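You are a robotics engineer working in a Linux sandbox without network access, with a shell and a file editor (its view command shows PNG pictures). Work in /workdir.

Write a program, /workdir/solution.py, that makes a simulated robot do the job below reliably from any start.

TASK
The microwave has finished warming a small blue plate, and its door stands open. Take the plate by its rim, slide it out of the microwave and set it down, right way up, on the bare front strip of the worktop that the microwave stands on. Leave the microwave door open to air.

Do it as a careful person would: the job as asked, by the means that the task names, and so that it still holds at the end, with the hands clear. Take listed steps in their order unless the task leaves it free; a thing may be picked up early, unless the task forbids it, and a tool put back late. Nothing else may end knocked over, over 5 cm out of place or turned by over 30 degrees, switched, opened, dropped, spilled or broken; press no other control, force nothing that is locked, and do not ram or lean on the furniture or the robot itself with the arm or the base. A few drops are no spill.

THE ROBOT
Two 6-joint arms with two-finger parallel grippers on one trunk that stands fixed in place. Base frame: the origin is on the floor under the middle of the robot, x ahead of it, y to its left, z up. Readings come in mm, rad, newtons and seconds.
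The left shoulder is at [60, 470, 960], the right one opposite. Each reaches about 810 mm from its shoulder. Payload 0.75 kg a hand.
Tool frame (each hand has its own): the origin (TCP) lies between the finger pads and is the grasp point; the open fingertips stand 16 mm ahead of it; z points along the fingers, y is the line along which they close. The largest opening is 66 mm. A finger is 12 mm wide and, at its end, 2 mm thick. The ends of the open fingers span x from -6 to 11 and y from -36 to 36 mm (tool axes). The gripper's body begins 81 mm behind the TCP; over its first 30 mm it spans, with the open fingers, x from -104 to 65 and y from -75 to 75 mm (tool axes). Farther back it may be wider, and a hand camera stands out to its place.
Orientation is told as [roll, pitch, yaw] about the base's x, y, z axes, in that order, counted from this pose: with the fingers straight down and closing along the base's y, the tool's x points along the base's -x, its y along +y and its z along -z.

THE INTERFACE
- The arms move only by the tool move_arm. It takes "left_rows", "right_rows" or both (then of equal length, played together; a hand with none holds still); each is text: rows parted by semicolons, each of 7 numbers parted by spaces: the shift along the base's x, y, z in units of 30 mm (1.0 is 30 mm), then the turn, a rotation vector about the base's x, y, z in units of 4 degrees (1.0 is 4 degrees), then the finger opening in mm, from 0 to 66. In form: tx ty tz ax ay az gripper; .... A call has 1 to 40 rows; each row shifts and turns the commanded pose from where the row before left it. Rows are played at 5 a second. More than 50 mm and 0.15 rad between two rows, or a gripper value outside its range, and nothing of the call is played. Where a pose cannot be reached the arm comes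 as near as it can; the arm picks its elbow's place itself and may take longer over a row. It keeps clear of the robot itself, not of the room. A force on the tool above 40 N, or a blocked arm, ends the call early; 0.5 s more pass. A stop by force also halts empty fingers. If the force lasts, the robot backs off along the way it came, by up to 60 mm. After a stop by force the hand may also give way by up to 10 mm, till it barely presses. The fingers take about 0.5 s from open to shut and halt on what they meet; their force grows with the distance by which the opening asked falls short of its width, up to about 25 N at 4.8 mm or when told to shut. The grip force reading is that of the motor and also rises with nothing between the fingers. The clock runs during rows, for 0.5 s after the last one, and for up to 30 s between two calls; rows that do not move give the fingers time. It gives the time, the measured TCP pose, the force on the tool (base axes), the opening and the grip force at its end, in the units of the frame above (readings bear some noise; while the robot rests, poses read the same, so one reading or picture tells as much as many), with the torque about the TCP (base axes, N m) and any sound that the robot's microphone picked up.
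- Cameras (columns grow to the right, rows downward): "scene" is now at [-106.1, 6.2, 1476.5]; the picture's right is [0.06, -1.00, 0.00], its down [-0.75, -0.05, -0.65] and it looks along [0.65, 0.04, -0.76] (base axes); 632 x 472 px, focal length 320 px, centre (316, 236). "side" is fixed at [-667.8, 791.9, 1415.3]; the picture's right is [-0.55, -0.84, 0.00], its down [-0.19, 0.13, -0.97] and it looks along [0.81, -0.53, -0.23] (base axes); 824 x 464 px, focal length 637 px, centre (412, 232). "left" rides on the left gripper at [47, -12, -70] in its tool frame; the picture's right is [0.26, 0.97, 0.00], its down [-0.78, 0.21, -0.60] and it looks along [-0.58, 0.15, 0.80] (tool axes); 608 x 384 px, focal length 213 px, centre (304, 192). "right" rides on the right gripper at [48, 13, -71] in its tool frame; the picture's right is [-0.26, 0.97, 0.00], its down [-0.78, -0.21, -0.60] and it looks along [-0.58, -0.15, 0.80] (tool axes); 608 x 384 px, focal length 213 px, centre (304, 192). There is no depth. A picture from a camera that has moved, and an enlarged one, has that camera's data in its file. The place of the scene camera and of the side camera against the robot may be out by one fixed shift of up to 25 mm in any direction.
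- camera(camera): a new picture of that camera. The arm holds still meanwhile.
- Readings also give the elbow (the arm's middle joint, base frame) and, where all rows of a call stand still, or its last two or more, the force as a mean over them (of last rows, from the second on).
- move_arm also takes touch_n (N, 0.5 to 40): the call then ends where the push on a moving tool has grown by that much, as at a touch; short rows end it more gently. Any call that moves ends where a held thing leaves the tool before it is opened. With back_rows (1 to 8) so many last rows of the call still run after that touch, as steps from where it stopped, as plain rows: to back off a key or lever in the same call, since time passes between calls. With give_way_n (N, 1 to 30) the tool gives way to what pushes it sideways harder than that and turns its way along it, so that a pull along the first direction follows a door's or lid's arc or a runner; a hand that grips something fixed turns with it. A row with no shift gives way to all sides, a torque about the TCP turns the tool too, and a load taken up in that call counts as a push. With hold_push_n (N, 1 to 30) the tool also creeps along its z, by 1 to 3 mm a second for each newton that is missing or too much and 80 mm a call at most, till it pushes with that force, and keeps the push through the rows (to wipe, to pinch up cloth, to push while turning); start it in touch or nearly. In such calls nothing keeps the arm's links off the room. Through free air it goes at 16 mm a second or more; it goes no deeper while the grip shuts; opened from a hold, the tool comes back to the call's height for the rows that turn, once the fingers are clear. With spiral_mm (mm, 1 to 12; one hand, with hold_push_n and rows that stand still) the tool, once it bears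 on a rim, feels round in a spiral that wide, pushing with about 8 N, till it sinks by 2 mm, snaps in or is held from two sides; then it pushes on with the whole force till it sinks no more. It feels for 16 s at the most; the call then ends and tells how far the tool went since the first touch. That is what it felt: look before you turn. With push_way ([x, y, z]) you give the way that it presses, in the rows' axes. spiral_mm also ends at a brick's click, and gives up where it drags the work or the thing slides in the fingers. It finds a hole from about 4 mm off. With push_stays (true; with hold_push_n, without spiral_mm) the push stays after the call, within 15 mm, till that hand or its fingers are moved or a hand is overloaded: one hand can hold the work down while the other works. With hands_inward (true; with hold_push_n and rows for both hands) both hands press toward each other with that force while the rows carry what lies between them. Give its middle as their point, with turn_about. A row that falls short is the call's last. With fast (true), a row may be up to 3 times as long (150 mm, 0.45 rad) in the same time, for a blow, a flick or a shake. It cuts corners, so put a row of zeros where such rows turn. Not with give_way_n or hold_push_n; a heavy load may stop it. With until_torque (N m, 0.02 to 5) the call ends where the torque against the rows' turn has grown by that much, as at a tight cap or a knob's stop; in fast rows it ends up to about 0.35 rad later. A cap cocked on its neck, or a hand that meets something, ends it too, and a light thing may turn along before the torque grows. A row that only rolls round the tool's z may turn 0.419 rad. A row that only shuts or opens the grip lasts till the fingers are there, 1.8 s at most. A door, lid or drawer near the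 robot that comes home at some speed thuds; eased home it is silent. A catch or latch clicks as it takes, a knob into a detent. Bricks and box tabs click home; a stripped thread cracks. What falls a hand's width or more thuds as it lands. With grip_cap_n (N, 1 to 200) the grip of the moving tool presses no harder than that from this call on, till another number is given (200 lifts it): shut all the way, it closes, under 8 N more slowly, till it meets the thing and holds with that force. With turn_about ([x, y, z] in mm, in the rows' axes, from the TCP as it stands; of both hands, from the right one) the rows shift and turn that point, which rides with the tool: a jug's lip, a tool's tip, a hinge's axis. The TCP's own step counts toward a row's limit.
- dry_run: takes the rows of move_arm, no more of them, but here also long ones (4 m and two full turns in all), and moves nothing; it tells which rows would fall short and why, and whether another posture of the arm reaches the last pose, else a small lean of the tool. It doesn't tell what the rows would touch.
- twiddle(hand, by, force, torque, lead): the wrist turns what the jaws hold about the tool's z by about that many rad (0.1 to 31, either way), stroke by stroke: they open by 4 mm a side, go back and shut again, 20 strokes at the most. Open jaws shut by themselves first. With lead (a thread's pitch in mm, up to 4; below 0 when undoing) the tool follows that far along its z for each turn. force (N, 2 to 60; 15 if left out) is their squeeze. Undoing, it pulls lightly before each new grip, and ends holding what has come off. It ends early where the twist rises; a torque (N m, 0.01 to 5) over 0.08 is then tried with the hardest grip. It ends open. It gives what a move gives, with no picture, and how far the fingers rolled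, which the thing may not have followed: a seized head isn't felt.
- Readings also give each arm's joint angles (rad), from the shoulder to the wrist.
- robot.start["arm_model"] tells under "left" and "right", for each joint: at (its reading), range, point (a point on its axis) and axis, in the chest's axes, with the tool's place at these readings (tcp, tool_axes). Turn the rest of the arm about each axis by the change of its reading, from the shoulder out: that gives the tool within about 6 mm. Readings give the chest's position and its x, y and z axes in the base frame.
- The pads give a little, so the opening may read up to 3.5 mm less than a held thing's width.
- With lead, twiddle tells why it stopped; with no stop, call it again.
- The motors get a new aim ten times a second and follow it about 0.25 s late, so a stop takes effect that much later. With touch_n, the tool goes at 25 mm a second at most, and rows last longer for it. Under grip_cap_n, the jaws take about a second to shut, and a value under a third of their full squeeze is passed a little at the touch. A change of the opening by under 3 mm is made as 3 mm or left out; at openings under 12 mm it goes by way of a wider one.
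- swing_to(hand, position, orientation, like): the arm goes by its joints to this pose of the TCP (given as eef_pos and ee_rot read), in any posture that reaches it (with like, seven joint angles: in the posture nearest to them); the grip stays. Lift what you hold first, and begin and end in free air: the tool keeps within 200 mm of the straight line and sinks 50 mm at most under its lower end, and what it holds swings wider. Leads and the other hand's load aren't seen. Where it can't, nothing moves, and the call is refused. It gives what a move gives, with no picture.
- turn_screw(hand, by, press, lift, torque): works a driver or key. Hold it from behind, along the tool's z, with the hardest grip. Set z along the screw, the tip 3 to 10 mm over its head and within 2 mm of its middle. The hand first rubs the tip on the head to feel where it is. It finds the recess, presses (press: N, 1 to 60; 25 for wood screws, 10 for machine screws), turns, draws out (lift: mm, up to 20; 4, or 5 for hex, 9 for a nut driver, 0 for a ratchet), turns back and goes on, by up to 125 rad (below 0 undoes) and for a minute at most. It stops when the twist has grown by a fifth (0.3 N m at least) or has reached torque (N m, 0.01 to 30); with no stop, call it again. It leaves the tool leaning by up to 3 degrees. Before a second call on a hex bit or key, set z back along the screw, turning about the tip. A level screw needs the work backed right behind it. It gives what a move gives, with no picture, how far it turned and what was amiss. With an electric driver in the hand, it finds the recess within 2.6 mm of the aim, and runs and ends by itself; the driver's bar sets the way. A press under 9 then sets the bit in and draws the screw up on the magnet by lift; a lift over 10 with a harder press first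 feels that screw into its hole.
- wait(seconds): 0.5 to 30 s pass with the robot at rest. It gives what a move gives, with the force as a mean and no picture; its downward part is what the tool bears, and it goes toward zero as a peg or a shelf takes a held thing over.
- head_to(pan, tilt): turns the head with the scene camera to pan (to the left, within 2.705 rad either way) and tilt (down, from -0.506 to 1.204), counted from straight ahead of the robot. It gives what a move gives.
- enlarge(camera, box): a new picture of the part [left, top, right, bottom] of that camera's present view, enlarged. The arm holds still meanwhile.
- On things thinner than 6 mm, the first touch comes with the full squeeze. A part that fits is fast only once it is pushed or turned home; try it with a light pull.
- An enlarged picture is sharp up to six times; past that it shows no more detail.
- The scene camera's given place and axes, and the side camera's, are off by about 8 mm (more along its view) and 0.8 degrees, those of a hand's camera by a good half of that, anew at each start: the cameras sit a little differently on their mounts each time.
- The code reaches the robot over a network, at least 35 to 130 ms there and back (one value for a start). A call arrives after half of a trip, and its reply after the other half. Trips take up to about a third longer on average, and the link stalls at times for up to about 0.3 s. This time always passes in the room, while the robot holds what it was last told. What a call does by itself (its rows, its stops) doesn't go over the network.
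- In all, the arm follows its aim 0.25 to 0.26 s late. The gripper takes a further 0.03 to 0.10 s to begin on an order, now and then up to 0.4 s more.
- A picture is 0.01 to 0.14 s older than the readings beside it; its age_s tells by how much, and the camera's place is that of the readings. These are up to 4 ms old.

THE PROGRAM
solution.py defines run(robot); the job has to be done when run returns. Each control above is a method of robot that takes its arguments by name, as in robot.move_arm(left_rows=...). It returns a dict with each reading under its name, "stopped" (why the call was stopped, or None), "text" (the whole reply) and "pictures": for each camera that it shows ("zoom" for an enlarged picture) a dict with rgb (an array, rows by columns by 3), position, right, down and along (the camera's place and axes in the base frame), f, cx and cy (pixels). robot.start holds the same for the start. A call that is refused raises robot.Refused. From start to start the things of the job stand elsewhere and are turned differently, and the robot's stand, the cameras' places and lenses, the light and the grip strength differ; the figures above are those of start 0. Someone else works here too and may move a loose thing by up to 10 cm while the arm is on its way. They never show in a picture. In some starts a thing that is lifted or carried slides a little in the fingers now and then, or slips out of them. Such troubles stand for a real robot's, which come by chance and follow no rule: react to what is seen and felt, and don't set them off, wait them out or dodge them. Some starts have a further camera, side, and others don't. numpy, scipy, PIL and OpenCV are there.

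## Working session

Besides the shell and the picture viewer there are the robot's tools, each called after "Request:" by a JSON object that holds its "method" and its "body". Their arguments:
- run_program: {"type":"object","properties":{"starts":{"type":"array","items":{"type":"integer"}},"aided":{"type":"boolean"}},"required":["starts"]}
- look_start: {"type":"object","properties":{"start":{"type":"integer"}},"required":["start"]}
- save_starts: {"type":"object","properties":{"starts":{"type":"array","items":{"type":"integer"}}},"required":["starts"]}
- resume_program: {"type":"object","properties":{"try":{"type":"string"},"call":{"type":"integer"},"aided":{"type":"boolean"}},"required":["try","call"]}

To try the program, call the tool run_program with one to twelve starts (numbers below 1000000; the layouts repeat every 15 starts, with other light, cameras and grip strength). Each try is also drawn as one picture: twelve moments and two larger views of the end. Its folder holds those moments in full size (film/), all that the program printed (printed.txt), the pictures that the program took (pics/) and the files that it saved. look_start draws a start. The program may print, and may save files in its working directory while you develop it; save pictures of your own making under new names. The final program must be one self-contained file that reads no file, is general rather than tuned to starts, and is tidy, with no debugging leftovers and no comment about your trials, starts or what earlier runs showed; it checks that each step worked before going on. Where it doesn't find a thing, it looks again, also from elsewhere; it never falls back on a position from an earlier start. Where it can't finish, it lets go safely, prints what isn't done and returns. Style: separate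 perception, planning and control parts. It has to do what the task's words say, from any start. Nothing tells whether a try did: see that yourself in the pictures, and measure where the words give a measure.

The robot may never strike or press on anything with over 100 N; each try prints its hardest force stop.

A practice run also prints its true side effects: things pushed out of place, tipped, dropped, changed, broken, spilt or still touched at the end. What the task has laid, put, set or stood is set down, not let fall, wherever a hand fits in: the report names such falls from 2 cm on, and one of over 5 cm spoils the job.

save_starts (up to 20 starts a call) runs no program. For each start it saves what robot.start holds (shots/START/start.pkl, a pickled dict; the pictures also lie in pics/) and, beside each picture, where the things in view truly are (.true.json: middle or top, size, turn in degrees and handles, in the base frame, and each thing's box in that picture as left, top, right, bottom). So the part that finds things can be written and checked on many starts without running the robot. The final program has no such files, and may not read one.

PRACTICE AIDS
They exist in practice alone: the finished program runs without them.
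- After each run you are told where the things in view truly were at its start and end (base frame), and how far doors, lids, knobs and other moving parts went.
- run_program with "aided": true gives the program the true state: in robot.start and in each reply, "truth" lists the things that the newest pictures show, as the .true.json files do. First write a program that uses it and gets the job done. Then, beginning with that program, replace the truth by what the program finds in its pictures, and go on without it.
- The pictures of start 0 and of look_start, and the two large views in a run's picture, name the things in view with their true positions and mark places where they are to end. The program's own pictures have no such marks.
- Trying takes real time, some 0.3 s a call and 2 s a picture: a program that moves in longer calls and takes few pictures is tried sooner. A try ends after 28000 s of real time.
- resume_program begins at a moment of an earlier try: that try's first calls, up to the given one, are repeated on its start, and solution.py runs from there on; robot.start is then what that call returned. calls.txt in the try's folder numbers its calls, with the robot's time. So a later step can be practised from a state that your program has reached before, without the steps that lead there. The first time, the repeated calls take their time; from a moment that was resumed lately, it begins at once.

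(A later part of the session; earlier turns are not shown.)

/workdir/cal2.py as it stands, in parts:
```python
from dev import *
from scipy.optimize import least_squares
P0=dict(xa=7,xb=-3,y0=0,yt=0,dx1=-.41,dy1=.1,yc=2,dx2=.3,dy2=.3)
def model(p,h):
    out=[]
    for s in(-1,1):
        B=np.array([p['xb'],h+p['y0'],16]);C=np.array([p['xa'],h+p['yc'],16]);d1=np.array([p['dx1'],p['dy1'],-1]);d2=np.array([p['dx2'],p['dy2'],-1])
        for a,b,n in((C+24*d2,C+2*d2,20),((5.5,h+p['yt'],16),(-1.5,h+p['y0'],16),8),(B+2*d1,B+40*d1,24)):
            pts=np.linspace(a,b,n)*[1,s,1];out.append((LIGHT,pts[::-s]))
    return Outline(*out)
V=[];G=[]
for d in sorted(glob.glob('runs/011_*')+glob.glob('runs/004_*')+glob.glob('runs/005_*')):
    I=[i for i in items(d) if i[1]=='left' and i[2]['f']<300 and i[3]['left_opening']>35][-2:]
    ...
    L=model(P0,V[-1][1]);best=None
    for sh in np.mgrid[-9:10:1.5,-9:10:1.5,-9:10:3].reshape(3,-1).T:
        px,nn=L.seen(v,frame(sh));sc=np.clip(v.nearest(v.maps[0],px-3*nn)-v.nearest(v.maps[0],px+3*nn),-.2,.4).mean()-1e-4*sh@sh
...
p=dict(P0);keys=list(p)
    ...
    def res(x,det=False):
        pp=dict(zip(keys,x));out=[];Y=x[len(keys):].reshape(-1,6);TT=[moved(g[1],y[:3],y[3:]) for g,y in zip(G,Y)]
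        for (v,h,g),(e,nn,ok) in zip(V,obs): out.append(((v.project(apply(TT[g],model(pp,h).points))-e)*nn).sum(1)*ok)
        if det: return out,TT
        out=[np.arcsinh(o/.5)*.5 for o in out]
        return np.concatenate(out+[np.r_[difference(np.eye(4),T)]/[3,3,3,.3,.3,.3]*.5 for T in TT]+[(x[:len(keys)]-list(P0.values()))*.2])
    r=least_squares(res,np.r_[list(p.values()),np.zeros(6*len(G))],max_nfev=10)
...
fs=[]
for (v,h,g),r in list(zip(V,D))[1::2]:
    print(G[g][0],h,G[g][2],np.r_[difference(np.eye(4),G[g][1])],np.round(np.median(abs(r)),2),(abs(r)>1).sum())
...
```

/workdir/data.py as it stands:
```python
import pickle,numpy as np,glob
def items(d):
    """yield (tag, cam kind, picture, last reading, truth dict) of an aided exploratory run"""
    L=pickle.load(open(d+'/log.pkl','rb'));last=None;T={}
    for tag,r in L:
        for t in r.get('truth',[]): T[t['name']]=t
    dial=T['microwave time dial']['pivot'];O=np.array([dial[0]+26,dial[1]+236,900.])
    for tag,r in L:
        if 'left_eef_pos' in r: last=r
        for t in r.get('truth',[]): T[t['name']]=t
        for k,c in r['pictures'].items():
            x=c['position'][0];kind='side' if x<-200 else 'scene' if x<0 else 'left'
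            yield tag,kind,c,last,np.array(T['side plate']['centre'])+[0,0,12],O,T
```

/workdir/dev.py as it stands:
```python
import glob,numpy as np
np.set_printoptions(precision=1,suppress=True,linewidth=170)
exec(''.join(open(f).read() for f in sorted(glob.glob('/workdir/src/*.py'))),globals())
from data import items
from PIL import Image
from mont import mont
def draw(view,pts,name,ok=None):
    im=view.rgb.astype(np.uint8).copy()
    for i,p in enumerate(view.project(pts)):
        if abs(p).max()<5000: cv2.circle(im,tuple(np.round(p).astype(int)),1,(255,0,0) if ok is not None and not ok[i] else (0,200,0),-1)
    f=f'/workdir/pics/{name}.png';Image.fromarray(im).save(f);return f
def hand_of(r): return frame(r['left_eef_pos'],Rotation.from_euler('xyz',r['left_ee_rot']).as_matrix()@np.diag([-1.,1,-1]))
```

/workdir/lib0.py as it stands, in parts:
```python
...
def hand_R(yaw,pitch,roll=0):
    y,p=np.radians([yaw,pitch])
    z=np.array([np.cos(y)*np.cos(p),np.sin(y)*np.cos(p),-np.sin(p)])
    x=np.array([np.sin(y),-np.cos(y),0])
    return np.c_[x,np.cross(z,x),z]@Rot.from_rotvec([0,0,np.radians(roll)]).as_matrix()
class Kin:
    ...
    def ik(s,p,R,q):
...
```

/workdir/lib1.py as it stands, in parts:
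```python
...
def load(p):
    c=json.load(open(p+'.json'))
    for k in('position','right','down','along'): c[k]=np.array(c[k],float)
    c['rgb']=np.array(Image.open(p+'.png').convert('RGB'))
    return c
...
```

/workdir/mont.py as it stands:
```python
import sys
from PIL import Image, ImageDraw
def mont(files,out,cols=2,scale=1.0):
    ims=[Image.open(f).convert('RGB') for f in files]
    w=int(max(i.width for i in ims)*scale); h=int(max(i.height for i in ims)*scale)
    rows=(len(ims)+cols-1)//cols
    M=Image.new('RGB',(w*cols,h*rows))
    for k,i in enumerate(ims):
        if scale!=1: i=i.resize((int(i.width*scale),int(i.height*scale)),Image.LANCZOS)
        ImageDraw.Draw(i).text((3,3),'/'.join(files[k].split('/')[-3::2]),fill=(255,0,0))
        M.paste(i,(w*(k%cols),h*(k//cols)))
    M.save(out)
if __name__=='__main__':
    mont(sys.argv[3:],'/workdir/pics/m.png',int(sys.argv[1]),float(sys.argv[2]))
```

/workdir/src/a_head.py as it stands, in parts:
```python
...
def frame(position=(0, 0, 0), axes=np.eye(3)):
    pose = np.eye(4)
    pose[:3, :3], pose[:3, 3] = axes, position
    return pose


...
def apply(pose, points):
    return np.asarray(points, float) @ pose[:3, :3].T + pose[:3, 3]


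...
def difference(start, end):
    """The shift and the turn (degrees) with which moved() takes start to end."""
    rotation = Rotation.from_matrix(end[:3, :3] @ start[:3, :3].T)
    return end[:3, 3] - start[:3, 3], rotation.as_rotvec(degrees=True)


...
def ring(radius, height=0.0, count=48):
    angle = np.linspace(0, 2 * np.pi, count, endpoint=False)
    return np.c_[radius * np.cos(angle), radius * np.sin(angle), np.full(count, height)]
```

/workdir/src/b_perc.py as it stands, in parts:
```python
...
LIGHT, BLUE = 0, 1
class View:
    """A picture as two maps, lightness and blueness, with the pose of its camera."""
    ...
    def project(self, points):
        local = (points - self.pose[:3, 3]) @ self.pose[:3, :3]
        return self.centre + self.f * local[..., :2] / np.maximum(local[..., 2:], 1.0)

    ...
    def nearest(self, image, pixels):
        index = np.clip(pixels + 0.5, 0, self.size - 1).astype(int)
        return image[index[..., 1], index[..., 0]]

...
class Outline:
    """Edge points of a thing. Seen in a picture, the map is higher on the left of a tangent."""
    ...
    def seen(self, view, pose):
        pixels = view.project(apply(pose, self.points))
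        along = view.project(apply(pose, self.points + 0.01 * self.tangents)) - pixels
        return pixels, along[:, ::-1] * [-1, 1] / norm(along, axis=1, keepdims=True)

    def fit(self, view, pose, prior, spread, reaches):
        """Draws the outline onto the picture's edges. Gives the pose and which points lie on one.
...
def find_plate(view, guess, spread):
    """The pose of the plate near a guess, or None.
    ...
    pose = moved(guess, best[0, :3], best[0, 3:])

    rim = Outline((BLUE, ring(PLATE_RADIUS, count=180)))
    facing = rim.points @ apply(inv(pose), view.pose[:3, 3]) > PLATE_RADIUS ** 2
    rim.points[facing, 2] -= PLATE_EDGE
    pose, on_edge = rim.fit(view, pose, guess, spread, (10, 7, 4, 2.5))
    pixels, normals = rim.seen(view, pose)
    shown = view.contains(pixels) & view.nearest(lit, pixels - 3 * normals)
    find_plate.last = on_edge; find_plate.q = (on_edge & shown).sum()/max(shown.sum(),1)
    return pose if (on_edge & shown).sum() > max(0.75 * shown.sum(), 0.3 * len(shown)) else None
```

View /workdir/pics/m.png

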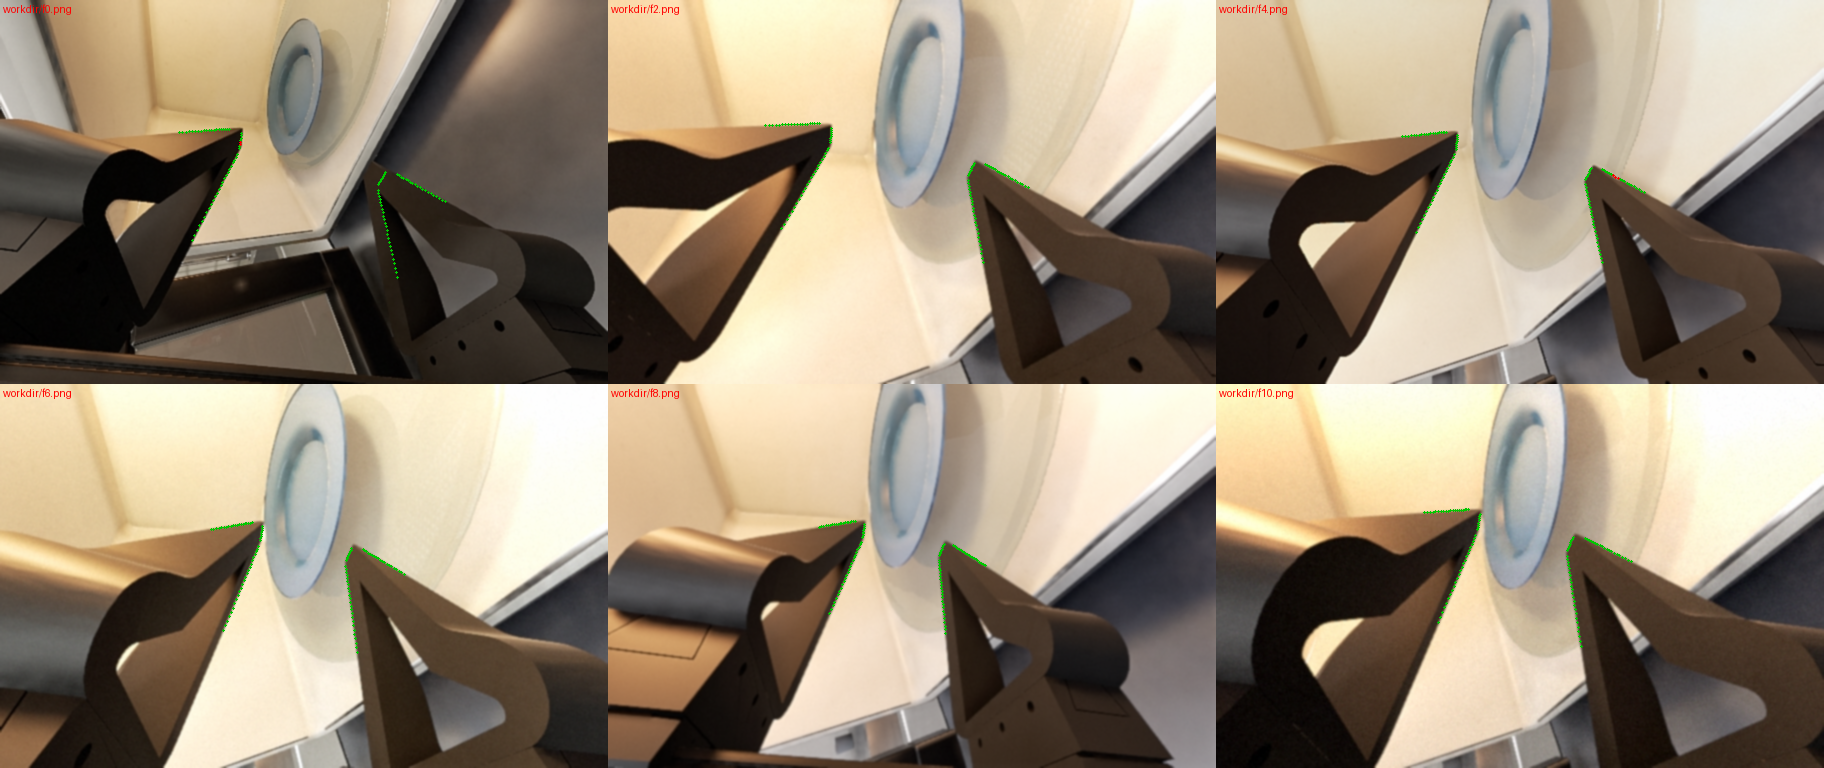

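```bash
cd /workdir && python3 - <<'E'
s=open('cal2.py').read()
s=s.replace("P0=dict(xa=7,xb=-3,y0=0,yt=0,dx1=-.41,dy1=.1,yc=2,dx2=.3,dy2=.3)","P0=dict(xa=7,xb=-3,y0=0,yt=0,dx1=-.36,dy1=.1,yc=3,dx2=.2,dy2=.4,xa_=7,yc_=3,dx2_=.2,dy2_=.4,dx1_=-.36,dy1_=.1,xb_=-3)")
s=s.replace("    for s in(-1,1):\n","    for s,p in((-1,{**p,**{k[:-1]:p[k] for k in p if k[-1]=='_'}}),(1,p)):\n")
s=s.replace("glob.glob('runs/004_*')","glob.glob('runs/004_start[178]*')+glob.glob('runs/012_*')")
s=s.replace("[-2:]\n","""[-(2 if '011' in d else 1):]
    if '005' in d:
        for tag,r in pickle.load(open('runs/006_start2/log.pkl','rb')):
            if 'left_eef_pos' in r: last=r
            for c in r['pictures'].values():
                if c['f']<300 and c['position'][0]>0 and last['left_opening']>20: I.append((0,0,c,last,0,0,0));print(last['left_opening'])
""").replace("from dev import *","from dev import *;import pickle").replace("np.mgrid[-9:10:1.5,-9:10:1.5,-9:10:3]","np.mgrid[-12:13:1.5,-9:10:1.5,-15:16:3]").replace("[3,3,3,.3,.3,.3]","[5,3,7,.3,.3,.3]").replace("list(zip(V,D))[1::2]","zip(V,D)").replace("+glob.glob('runs/012_*')","")
open('cal2.py','w').write(s)
E
time python3 cal2.py
```

```text
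65.8
44.7
24.9
{'xa': 7.174, 'xb': -1.996, 'y0': 0.041, 'yt': 0.037, 'dx1': -0.389, 'dy1': 0.117, 'yc': 3.134, 'dx2': 0.203, 'dy2': 0.442, 'xa_': 6.932, 'yc_': 3.252, 'dx2_': 0.223, 'dy2_': 0.394, 'dx1_': -0.372, 'dy1_': 0.101, 'xb_': -2.075}
{'xa': 7.207, 'xb': -1.928, 'y0': 0.061, 'yt': 0.06, 'dx1': -0.39, 'dy1': 0.118, 'yc': 3.293, 'dx2': 0.205, 'dy2': 0.434, 'xa_': 7.251, 'yc_': 2.788, 'dx2_': 0.211, 'dy2_': 0.417, 'dx1_': -0.369, 'dy1_': 0.1, 'xb_': -1.968}
{'xa': 7.135, 'xb': -2.003, 'y0': 0.076, 'yt': 0.07, 'dx1': -0.388, 'dy1': 0.117, 'yc': 3.371, 'dx2': 0.207, 'dy2': 0.429, 'xa_': 7.278, 'yc_': 2.633, 'dx2_': 0.206, 'dy2_': 0.427, 'dx1_': -0.367, 'dy1_': 0.099, 'xb_': -2.036}
{'xa': 7.176, 'xb': -1.976, 'y0': 0.074, 'yt': 0.071, 'dx1': -0.388, 'dy1': 0.117, 'yc': 3.323, 'dx2': 0.205, 'dy2': 0.434, 'xa_': 7.304, 'yc_': 2.625, 'dx2_': 0.206, 'dy2_': 0.426, 'dx1_': -0.368, 'dy1_': 0.1, 'xb_': -2.007}
runs/004_start12 33.05 [ 47.5 -12.7 -71.7] [  6.6  -2.4 -10.6   0.3  -0.2  -0.2] 0.01 0
runs/004_start7 33.0 [ 47.4 -12.7 -71.7] [ 1.2 -4.7  1.3  0.1 -0.5  0.1] 0.11 0
runs/004_start8 33.05 [ 47.3 -12.7 -72. ] [ 6.8 -2.6 -7.8  0.   0.   0.4] 0.12 0
runs/005_start2 32.9 [ 47.8 -12.8 -71.6] [-1.2  2.5  4.1  0.6 -0.   0.4] 0.25 3
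runs/005_start2 32.9 [ 47.8 -12.8 -71.6] [-1.2  2.5  4.1  0.6 -0.   0.4] 0.13 2
runs/005_start2 22.35 [ 47.8 -12.8 -71.6] [-1.2  2.5  4.1  0.6 -0.   0.4] 0.25 2
runs/005_start2 12.45 [ 47.8 -12.8 -71.6] [-1.2  2.5  4.1  0.6 -0.   0.4] 0.13 0
runs/011_start1 20.0 [ 47.8 -12.5 -71. ] [ 2.8 -1.6  2.3  0.1  0.3  0. ] 0.24 0
runs/011_start1 20.0 [ 47.8 -12.5 -71. ] [ 2.8 -1.6  2.3  0.1  0.3  0. ] 0.24 0
runs/011_start11 20.0 [ 47.7 -12.9 -71.5] [ 1.8 -0.3 -3.2 -0.2  0.1  0.2] 0.37 0
runs/011_start11 20.0 [ 47.7 -12.9 -71.5] [ 1.8 -0.3 -3.2 -0.2  0.1  0.2] 0.37 0
runs/011_start22 20.0 [ 47.5 -13.2 -71.4] [-1.8  1.3  1.7 -0.   0.2 -0.3] 0.49 29
runs/011_start22 20.0 [ 47.5 -13.2 -71.4] [-1.8  1.3  1.7 -0.   0.2 -0.3] 0.38 32
runs/011_start27 20.0 [ 47.6 -12.6 -71.8] [-4.1 -4.2  8.5 -0.   0.1  0.3] 0.25 2
runs/011_start27 20.0 [ 47.6 -12.6 -71.8] [-4.1 -4.2  8.5 -0.   0.1  0.3] 0.25 0
runs/011_start4 20.05 [ 47.8 -12.8 -71.3] [-4.1 -5.5 -1.5 -0.2  0.2  0.3] 0.13 2
runs/011_start4 20.05 [ 47.8 -12.8 -71.3] [-4.1 -5.5 -1.5 -0.2  0.2  0.3] 0.13 0
runs/011_start6 19.8 [ 47.7 -12.4 -71.6] [ 8.2 -0.1 -5.3 -0.3  0.  -0.3] 0.13 1
runs/011_start6 19.8 [ 47.7 -12.4 -71.6] [ 8.2 -0.1 -5.3 -0.3  0.  -0.3] 0.12 0
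runs/011_start9 19.8 [ 47.5 -12.7 -71.3] [-6.6 -2.5  5.7  0.1 -0.1 -0.2] 0.37 2
runs/011_start9 19.8 [ 47.5 -12.7 -71.3] [-6.6 -2.5  5.7  0.1 -0.1 -0.2] 0.27 14
real	0m18.789s
user	0m22.701s
sys	0m0.108s
```

```bash
cd /workdir && cat >> src/b_perc.py <<'E'
def finger_outline(opening):
    """Back, tip and inner edge of both fingers in the tool frame."""
    edges = [((12.1, 13.3, -8), (7.6, 3.85, 14), 20), ((5.5, 0, 16), (-0.8, 0, 16), 8),
             ((-2.8, 0.25, 14), (-17.1, 4.4, -24), 24)]
    return Outline(*[(LIGHT, ((np.linspace(*edge) + [0, opening / 2, 0]) * [1, side, 1])[::-side])
                     for side in (-1, 1) for edge in edges])


def find_fingers(view, opening):
    """The pose of the fingers in a view given in the tool frame, or None. Needs a light ground."""
    fingers = finger_outline(opening)
    normals = fingers.seen(view, np.eye(4))[1]
    shifts = np.mgrid[-15:16:1.5, -12:13:1.5, -21:22:3].reshape(3, -1).T
    pixels = view.project(fingers.points + shifts[:, None])
    outside, inside = (view.nearest(view.maps[LIGHT], pixels + side * normals) for side in (-3, 3))
    shift = shifts[np.clip(outside - inside, -0.2, 0.4).mean(1).argmax()]
    pose, on_edge = fingers.fit(view, frame(shift), np.eye(4), (20, 20, 20, 0.5, 0.5, 0.5), (6, 4, 2.5))
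    find_fingers.last = on_edge
    return pose if on_edge.reshape(2, -1).mean(1).min() > 0.75 else None


E
cat > t.py <<'E'
from dev import *
for d in sorted(glob.glob('runs/011_*')+glob.glob('runs/004_*')+glob.glob('runs/005_*')):
    I=[i for i in items(d) if i[1]=='left' and i[3]['left_opening']>35][-3:]
    print(d,end=' ')
    for tag,kind,c,last,P,O,T in I:
        if c['f']>300: continue
        v=View(c,inv(hand_of(last)));x=find_fingers(v,last['left_opening'])
        if x is None: print('None',find_fingers.last.mean().round(2),end=' ');continue
        L=finger_outline(last['left_opening']);px,nn=L.seen(v,x);e,f=v.edges(L.kinds,px,nn,2);r=((px-e)*nn).sum(1)
        print(np.r_[difference(np.eye(4),x)],find_fingers.last.mean().round(2),r.std().round(2),end=' ')
    print()
E
python3 t.py
```

```text
runs/004_start0 None 0.85 None 0.7 None 0.7 
runs/004_start12 None 0.61 None 0.63 None 0.62 
runs/004_start7 None 0.83 [ 1.6 -4.3  1.6  0.2 -0.2  0.1] 1.0 0.18 [ 1.3 -4.6  1.2  0.2 -0.2  0. ] 1.0 0.17 
runs/004_start8 None 0.65 [ 7.1 -2.1 -7.  -0.   0.1  0.4] 1.0 0.22 [ 6.8 -2.6 -7.8  0.1  0.   0.4] 1.0 0.22 
runs/005_start2 [-1.2  2.2  4.1  0.2 -0.   0. ] 0.97 0.42 
runs/011_start1 [ 2.8 -1.4  2.6  0.1  0.1 -0. ] 1.0 0.21 
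runs/011_start11 [ 2.  -0.4 -3.4  0.   0.1  0.1] 1.0 0.13 
runs/011_start22 [-1.3  0.9  0.4  0.3  0.1 -0.3] 1.0 0.16 
runs/011_start27 [-4.1 -4.2  8.3  0.1  0.   0.1] 1.0 0.15 
runs/011_start4 [-3.9 -5.5 -1.7 -0.   0.1  0.1] 1.0 0.14 
runs/011_start6 [ 8.2  0.  -5.5  0.1  0.1 -0.1] 1.0 0.13 
runs/011_start9 [-6.3 -2.5  5.9  0.2 -0.1 -0.1] 1.0 0.17 
```

```bash
cd /workdir && sed -i 's/find_plate.last = on_edge;/find_plate.last = on_edge; find_plate.pose = pose;/' src/b_perc.py && cat > t.py <<'E'
from dev import *
F=frame((-1.2,2.3,4.1));fs=[]
for d in ('runs/005_start2','runs/007_start2','runs/008_start2'):
    for tag,kind,c,last,P,O,T in items(d):
        if kind!='left' or c['f']>300: continue
        H=hand_of(last);v=View(c,H@inv(F)@inv(H));find_plate(v,frame(P),(10,10,10,3,3));x=find_plate.pose
        t=inv(x)@H;r=norm(t[:2,3])
        print(d[5:8],tag,last['left_opening'],'r %.1f z %.1f pitch %.1f roll %.1f q %.2f'%(r,t[2,3],-np.degrees(np.arcsin(t[2,2])),np.degrees(np.arcsin(t[2,0])),find_plate.q),x[:3,3]-P,T['side plate']['tilt'])
        fs.append(draw(v,apply(x,ring(90,0,180)),f'h{len(fs)}',find_plate.last))
mont([fs[i] for i in (2,5,8,10,14,20)],'pics/m.png',3,1)
E
python3 t.py
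```

```text
005 c 66.1 r 197.9 z 46.6 pitch 20.7 roll -4.2 q 1.00 [ 1.8 11.3 -3.6] 0
005 c 65.8 r 126.0 z 17.1 pitch 19.6 roll -0.1 q 1.00 [-0.2  8.7 -1.7] 0
005 c 22.0 r 119.0 z -4.9 pitch 18.6 roll 2.0 q 0.63 [ 1.9 -1.9  1.2] 0
005 c 22.0 r 163.8 z 4.6 pitch 24.0 roll -3.4 q 0.53 [-2.1  8.8 -4.5] 0
007 c 18.0 r 122.3 z 4.4 pitch 17.8 roll 2.2 q 0.71 [ 8.2 -5.8  1.3] 0
007 c 18.0 r 105.0 z -2.8 pitch 18.2 roll 2.2 q 0.77 [ 9.6 -7.7  0.7] 0
007 c 18.0 r 88.9 z -8.0 pitch 17.7 roll 1.7 q 0.69 [ 8.9 -3.4  1.7] 0
007 c 4.6 r 81.3 z -5.5 pitch 19.1 roll 1.3 q 0.71 [ 1.4 -0.1  0.5] 0
007 c 4.6 r 82.9 z -4.2 pitch 20.2 roll 1.1 q 0.74 [ 3.   1.7 -0.4] 0
007 c 4.6 r 82.1 z -4.5 pitch 20.9 roll 0.9 q 0.70 [ 1.7  1.5 -0.1] 0
007 c 4.6 r 85.0 z -2.5 pitch 21.0 roll 0.7 q 0.68 [ 4.5  1.3 -1.4] 1
007 c 4.6 r 82.5 z -3.8 pitch 20.4 roll 1.0 q 0.72 [ 2.4  2.3 -0.4] 2
008 c 4.6 r 78.7 z 5.6 pitch 21.9 roll 1.1 q 0.57 [-1.3 -3.7 -5.6] 4
008 c 4.6 r 77.2 z 5.8 pitch 21.8 roll 1.3 q 0.56 [-2.9 -4.1 -5.2] 4
008 c 4.6 r 77.6 z 4.1 pitch 21.2 roll 0.7 q 0.62 [-2.8 -1.3 -4.9] 4
008 c 4.6 r 83.2 z -6.3 pitch 17.4 roll 0.9 q 0.71 [ 2.2 -0.5  0.9] 2
008 c 4.6 r 83.8 z -5.8 pitch 17.2 roll 0.7 q 0.74 [ 2.6 -0.5  0.4] 2
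008 c 4.6 r 81.6 z -3.8 pitch 17.7 roll 0.7 q 0.74 [ 0.6 -1.5 -0.8] 1
008 c 4.6 r 85.1 z -9.4 pitch 16.0 roll -0.1 q 0.73 [4.1 0.7 1.5] 2
008 c 4.6 r 83.4 z -10.1 pitch 15.7 roll -0.0 q 0.62 [2.5 0.8 1. ] 3
008 c 4.6 r 81.5 z -11.4 pitch 15.4 roll 1.1 q 0.51 [ 0.5 -1.8  3.1] 4
008 c 4.6 r 82.9 z -11.1 pitch 15.6 roll 0.8 q 0.56 [ 1.  -0.7  2.5] 4
008 c 4.6 r 84.1 z -10.9 pitch 15.4 roll 0.7 q 0.58 [ 2.3 -0.3  3. ] 4
008 c 4.6 r 82.6 z -12.0 pitch 15.2 roll 0.9 q 0.55 [ 1.5 -0.2  3.9] 4
008 c 4.6 r 85.8 z -9.3 pitch 15.9 roll 0.2 q 0.80 [4.4 0.1 3.3] 4
008 c 4.6 r 85.2 z -9.9 pitch 15.8 roll 0.4 q 0.80 [ 3.8 -0.5  3.8] 4
008 c 4.6 r 85.6 z -10.1 pitch 15.7 roll 0.3 q 0.83 [ 4.  -1.7  4.4] 3
008 c 4.6 r 82.4 z -10.9 pitch 11.9 roll 3.0 q 0.43 [ 1.8  2.3 -1. ] 4
```

View /workdir/pics/m.png

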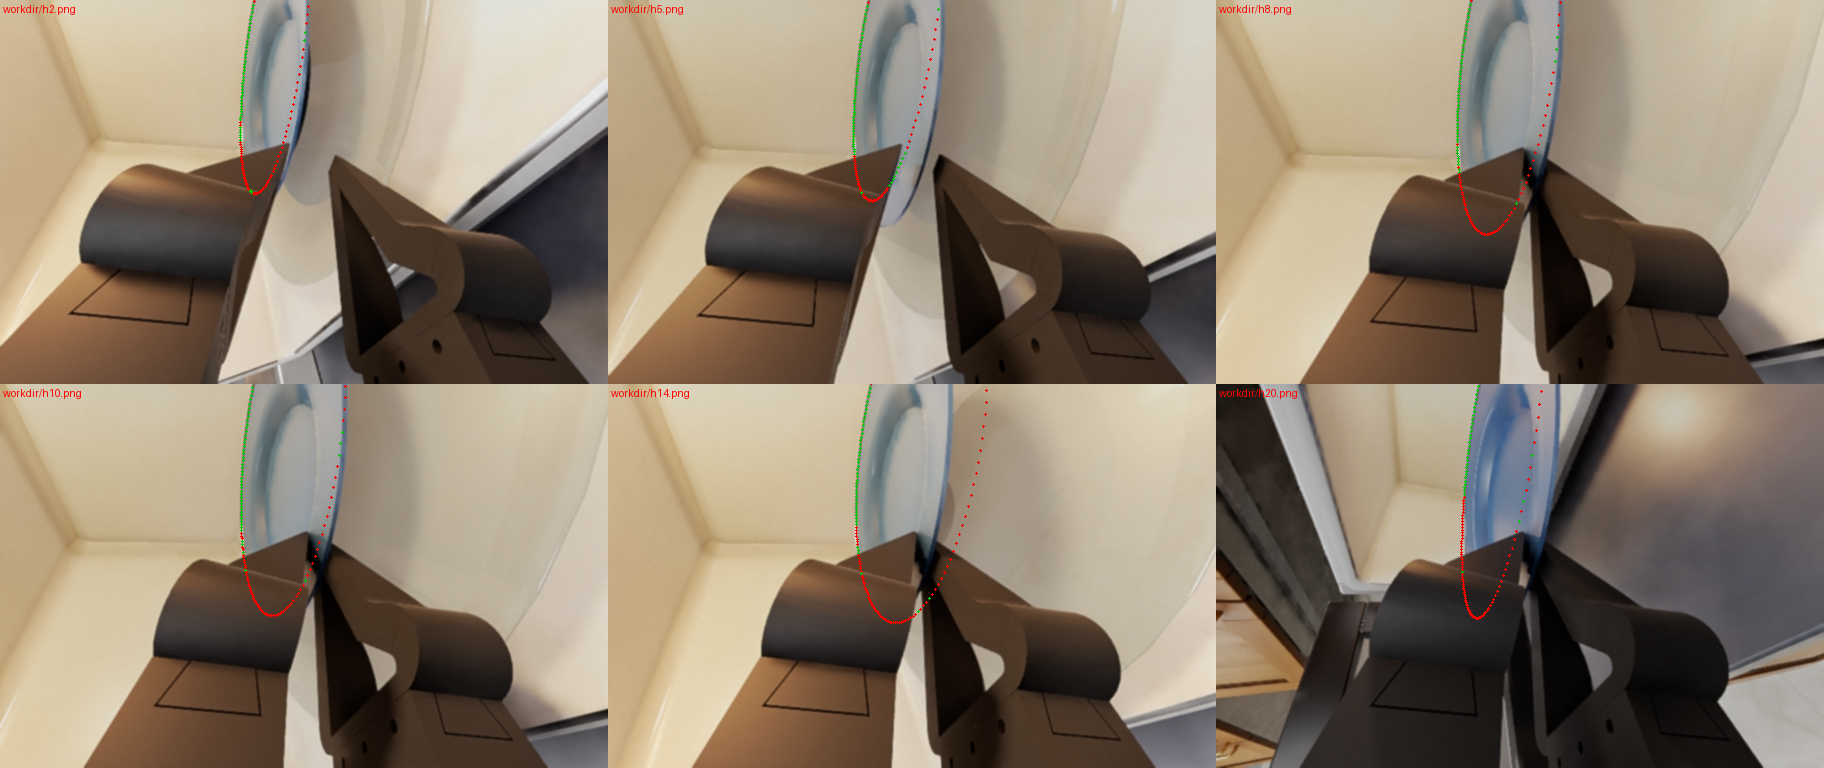

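```bash
cd /workdir && cat > t.py <<'E'
from lib0 import *
np.set_printoptions(precision=2)
st=pickle.load(open('shots/0/start.pkl','rb'));K=Kin(st);print(K.rng.T)
for O in ((510,487),(510,387),(560,438),(560,337),(610,488),(610,387)):
  print(O)
  for yaw in (-8,0,8,16):
    out=[]
    for back,z,pitch in ((200,130,19),(135,105,26),(75,84,26),(45,94,30),(80,90,19),(220,90,19),(345,90,19),(345,18,19),(390,35,19)):
        d=hand_R(yaw,0)[:,2];p=np.array([O[0]+160,O[1],900+z])-back*d
        q,e=K.ik(p,hand_R(yaw,pitch),[0.2,0,0,2.2,0.8,-0.4,0.8]);out.append('%5.2f/%5.2f%s'%(q[4],q[5],'!' if e>1e-3 else ' '))
    print('  %3d'%yaw,*out)
E
python3 t.py
```

```text
[[-3.05 -1.82  0.    0.03 -3.05 -1.83 -3.05]
 [ 3.05  1.22  0.    3.11  3.05  2.2   3.05]]
(510, 487)
   -8 -1.08/-0.48  -1.22/-0.33  -1.09/-0.29  -1.76/-0.23! -0.72/-0.43  -0.89/-0.60  -1.47/-0.91  -1.12/-1.07  -1.54/-1.18 
    0 -0.27/-0.28  -0.35/-0.16  -0.27/-0.17   1.00/ 0.05  -0.14/-0.36  -0.19/-0.45  -0.84/-0.28  -0.27/-0.90  -0.97/-0.59!
    8  0.85/-0.38   1.00/-0.24   0.85/-0.23   1.79/-0.15   0.51/-0.39   0.66/-0.53   1.36/-0.72   0.87/-1.00   1.43/-1.09 
   16  1.29/-0.63   1.40/-0.45   1.30/-0.39   1.78/-0.34   0.97/-0.51   1.14/-0.73   1.58/-1.08   1.36/-1.13   1.66/-1.24 
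(510, 387)
   -8 -0.05/-0.27  -0.07/-0.14  -0.05/-0.16   0.22/ 0.03  -0.03/-0.35  -0.03/-0.45  -0.16/-0.22  -0.04/-0.89  -0.18/-0.42!
    0  0.95/-0.42   1.11/-0.27   0.98/-0.25   1.82/-0.18   0.61/-0.40   0.75/-0.55   1.38/-0.79   0.95/-1.02   1.43/-1.11 
    8  1.33/-0.66   1.45/-0.48   1.36/-0.42   1.81/-0.37   1.04/-0.53   1.19/-0.75   1.59/-1.10   1.39/-1.14   1.66/-1.24 
   16  1.53/-0.88   1.63/-0.69   1.57/-0.60   1.85/-0.55   1.31/-0.68   1.45/-0.94   1.73/-1.26   1.63/-1.22   1.80/-1.32 
(560, 438)
   -8 -0.69/-0.33  -1.02/-0.18  -1.02/-0.16   0.81/ 0.16  -0.49/-0.31  -0.51/-0.48  -0.92/-0.55  -0.55/-0.92  -0.85/-0.86 
    0  0.39/-0.29   0.67/-0.13   0.67/-0.11   2.62/-0.12   0.27/-0.29   0.27/-0.45   0.58/-0.43   0.30/-0.90   0.52/-0.76 
    8  1.09/-0.47   1.36/-0.32   1.36/-0.28   2.07/-0.27   0.88/-0.39   0.90/-0.58   1.27/-0.81   0.97/-0.99   1.26/-1.04 
   16  1.40/-0.70   1.59/-0.53   1.58/-0.46   1.98/-0.45   1.23/-0.54   1.27/-0.77   1.53/-1.05   1.36/-1.09   1.56/-1.18 
(560, 337)
   -8  0.47/-0.29   0.84/-0.13   0.90/-0.11   2.63/-0.15   0.34/-0.28   0.33/-0.45   0.62/-0.46   0.34/-0.89   0.55/-0.79 
    0  1.12/-0.48   1.42/-0.33   1.45/-0.28   2.13/-0.30   0.95/-0.38   0.93/-0.58   1.26/-0.80   0.97/-0.98   1.23/-1.03 
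    8  1.41/-0.70   1.62/-0.54   1.63/-0.47   2.03/-0.47   1.28/-0.54   1.28/-0.76   1.52/-1.04   1.35/-1.08   1.54/-1.16 
   16  1.59/-0.90   1.75/-0.74   1.76/-0.66   2.02/-0.65   1.49/-0.71   1.51/-0.94   1.70/-1.20   1.60/-1.18   1.73/-1.27 
(610, 488)
   -8 -1.03/-0.40  -1.51/-0.26  -1.67/-0.23!  0.73/ 0.31  -0.98/-0.30  -0.81/-0.51  -1.05/-0.68  -0.76/-0.90  -0.97/-0.92 
    0 -0.22/-0.25  -0.77/-0.06   1.54/ 0.04   0.15/ 0.22  -0.20/-0.20  -0.15/-0.40  -0.23/-0.44  -0.13/-0.84  -0.19/-0.76 
    8  0.81/-0.33   1.40/-0.18   1.64/-0.16   2.57/-0.26   0.76/-0.25   0.60/-0.45   0.83/-0.57   0.55/-0.87   0.74/-0.85 
   16  1.28/-0.53   1.63/-0.40   1.73/-0.35   2.26/-0.41   1.23/-0.40   1.09/-0.61   1.30/-0.84   1.06/-0.96   1.25/-1.01 
(610, 387)
   -8 -0.21/-0.24  -0.80/-0.05   1.26/ 0.04   0.13/ 0.23  -0.20/-0.19  -0.14/-0.40  -0.21/-0.45  -0.12/-0.84  -0.17/-0.76 
    0  0.83/-0.32   1.44/-0.19   1.70/-0.16   2.59/-0.27   0.79/-0.25   0.61/-0.45   0.83/-0.58   0.55/-0.87   0.74/-0.85 
    8  1.28/-0.53   1.65/-0.40   1.76/-0.36   2.28/-0.42   1.26/-0.40   1.10/-0.61   1.29/-0.83   1.06/-0.96   1.25/-1.01 
   16  1.52/-0.74   1.77/-0.61   1.83/-0.55   2.18/-0.59   1.50/-0.58   1.40/-0.79   1.55/-1.04   1.40/-1.06   1.54/-1.14 
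```

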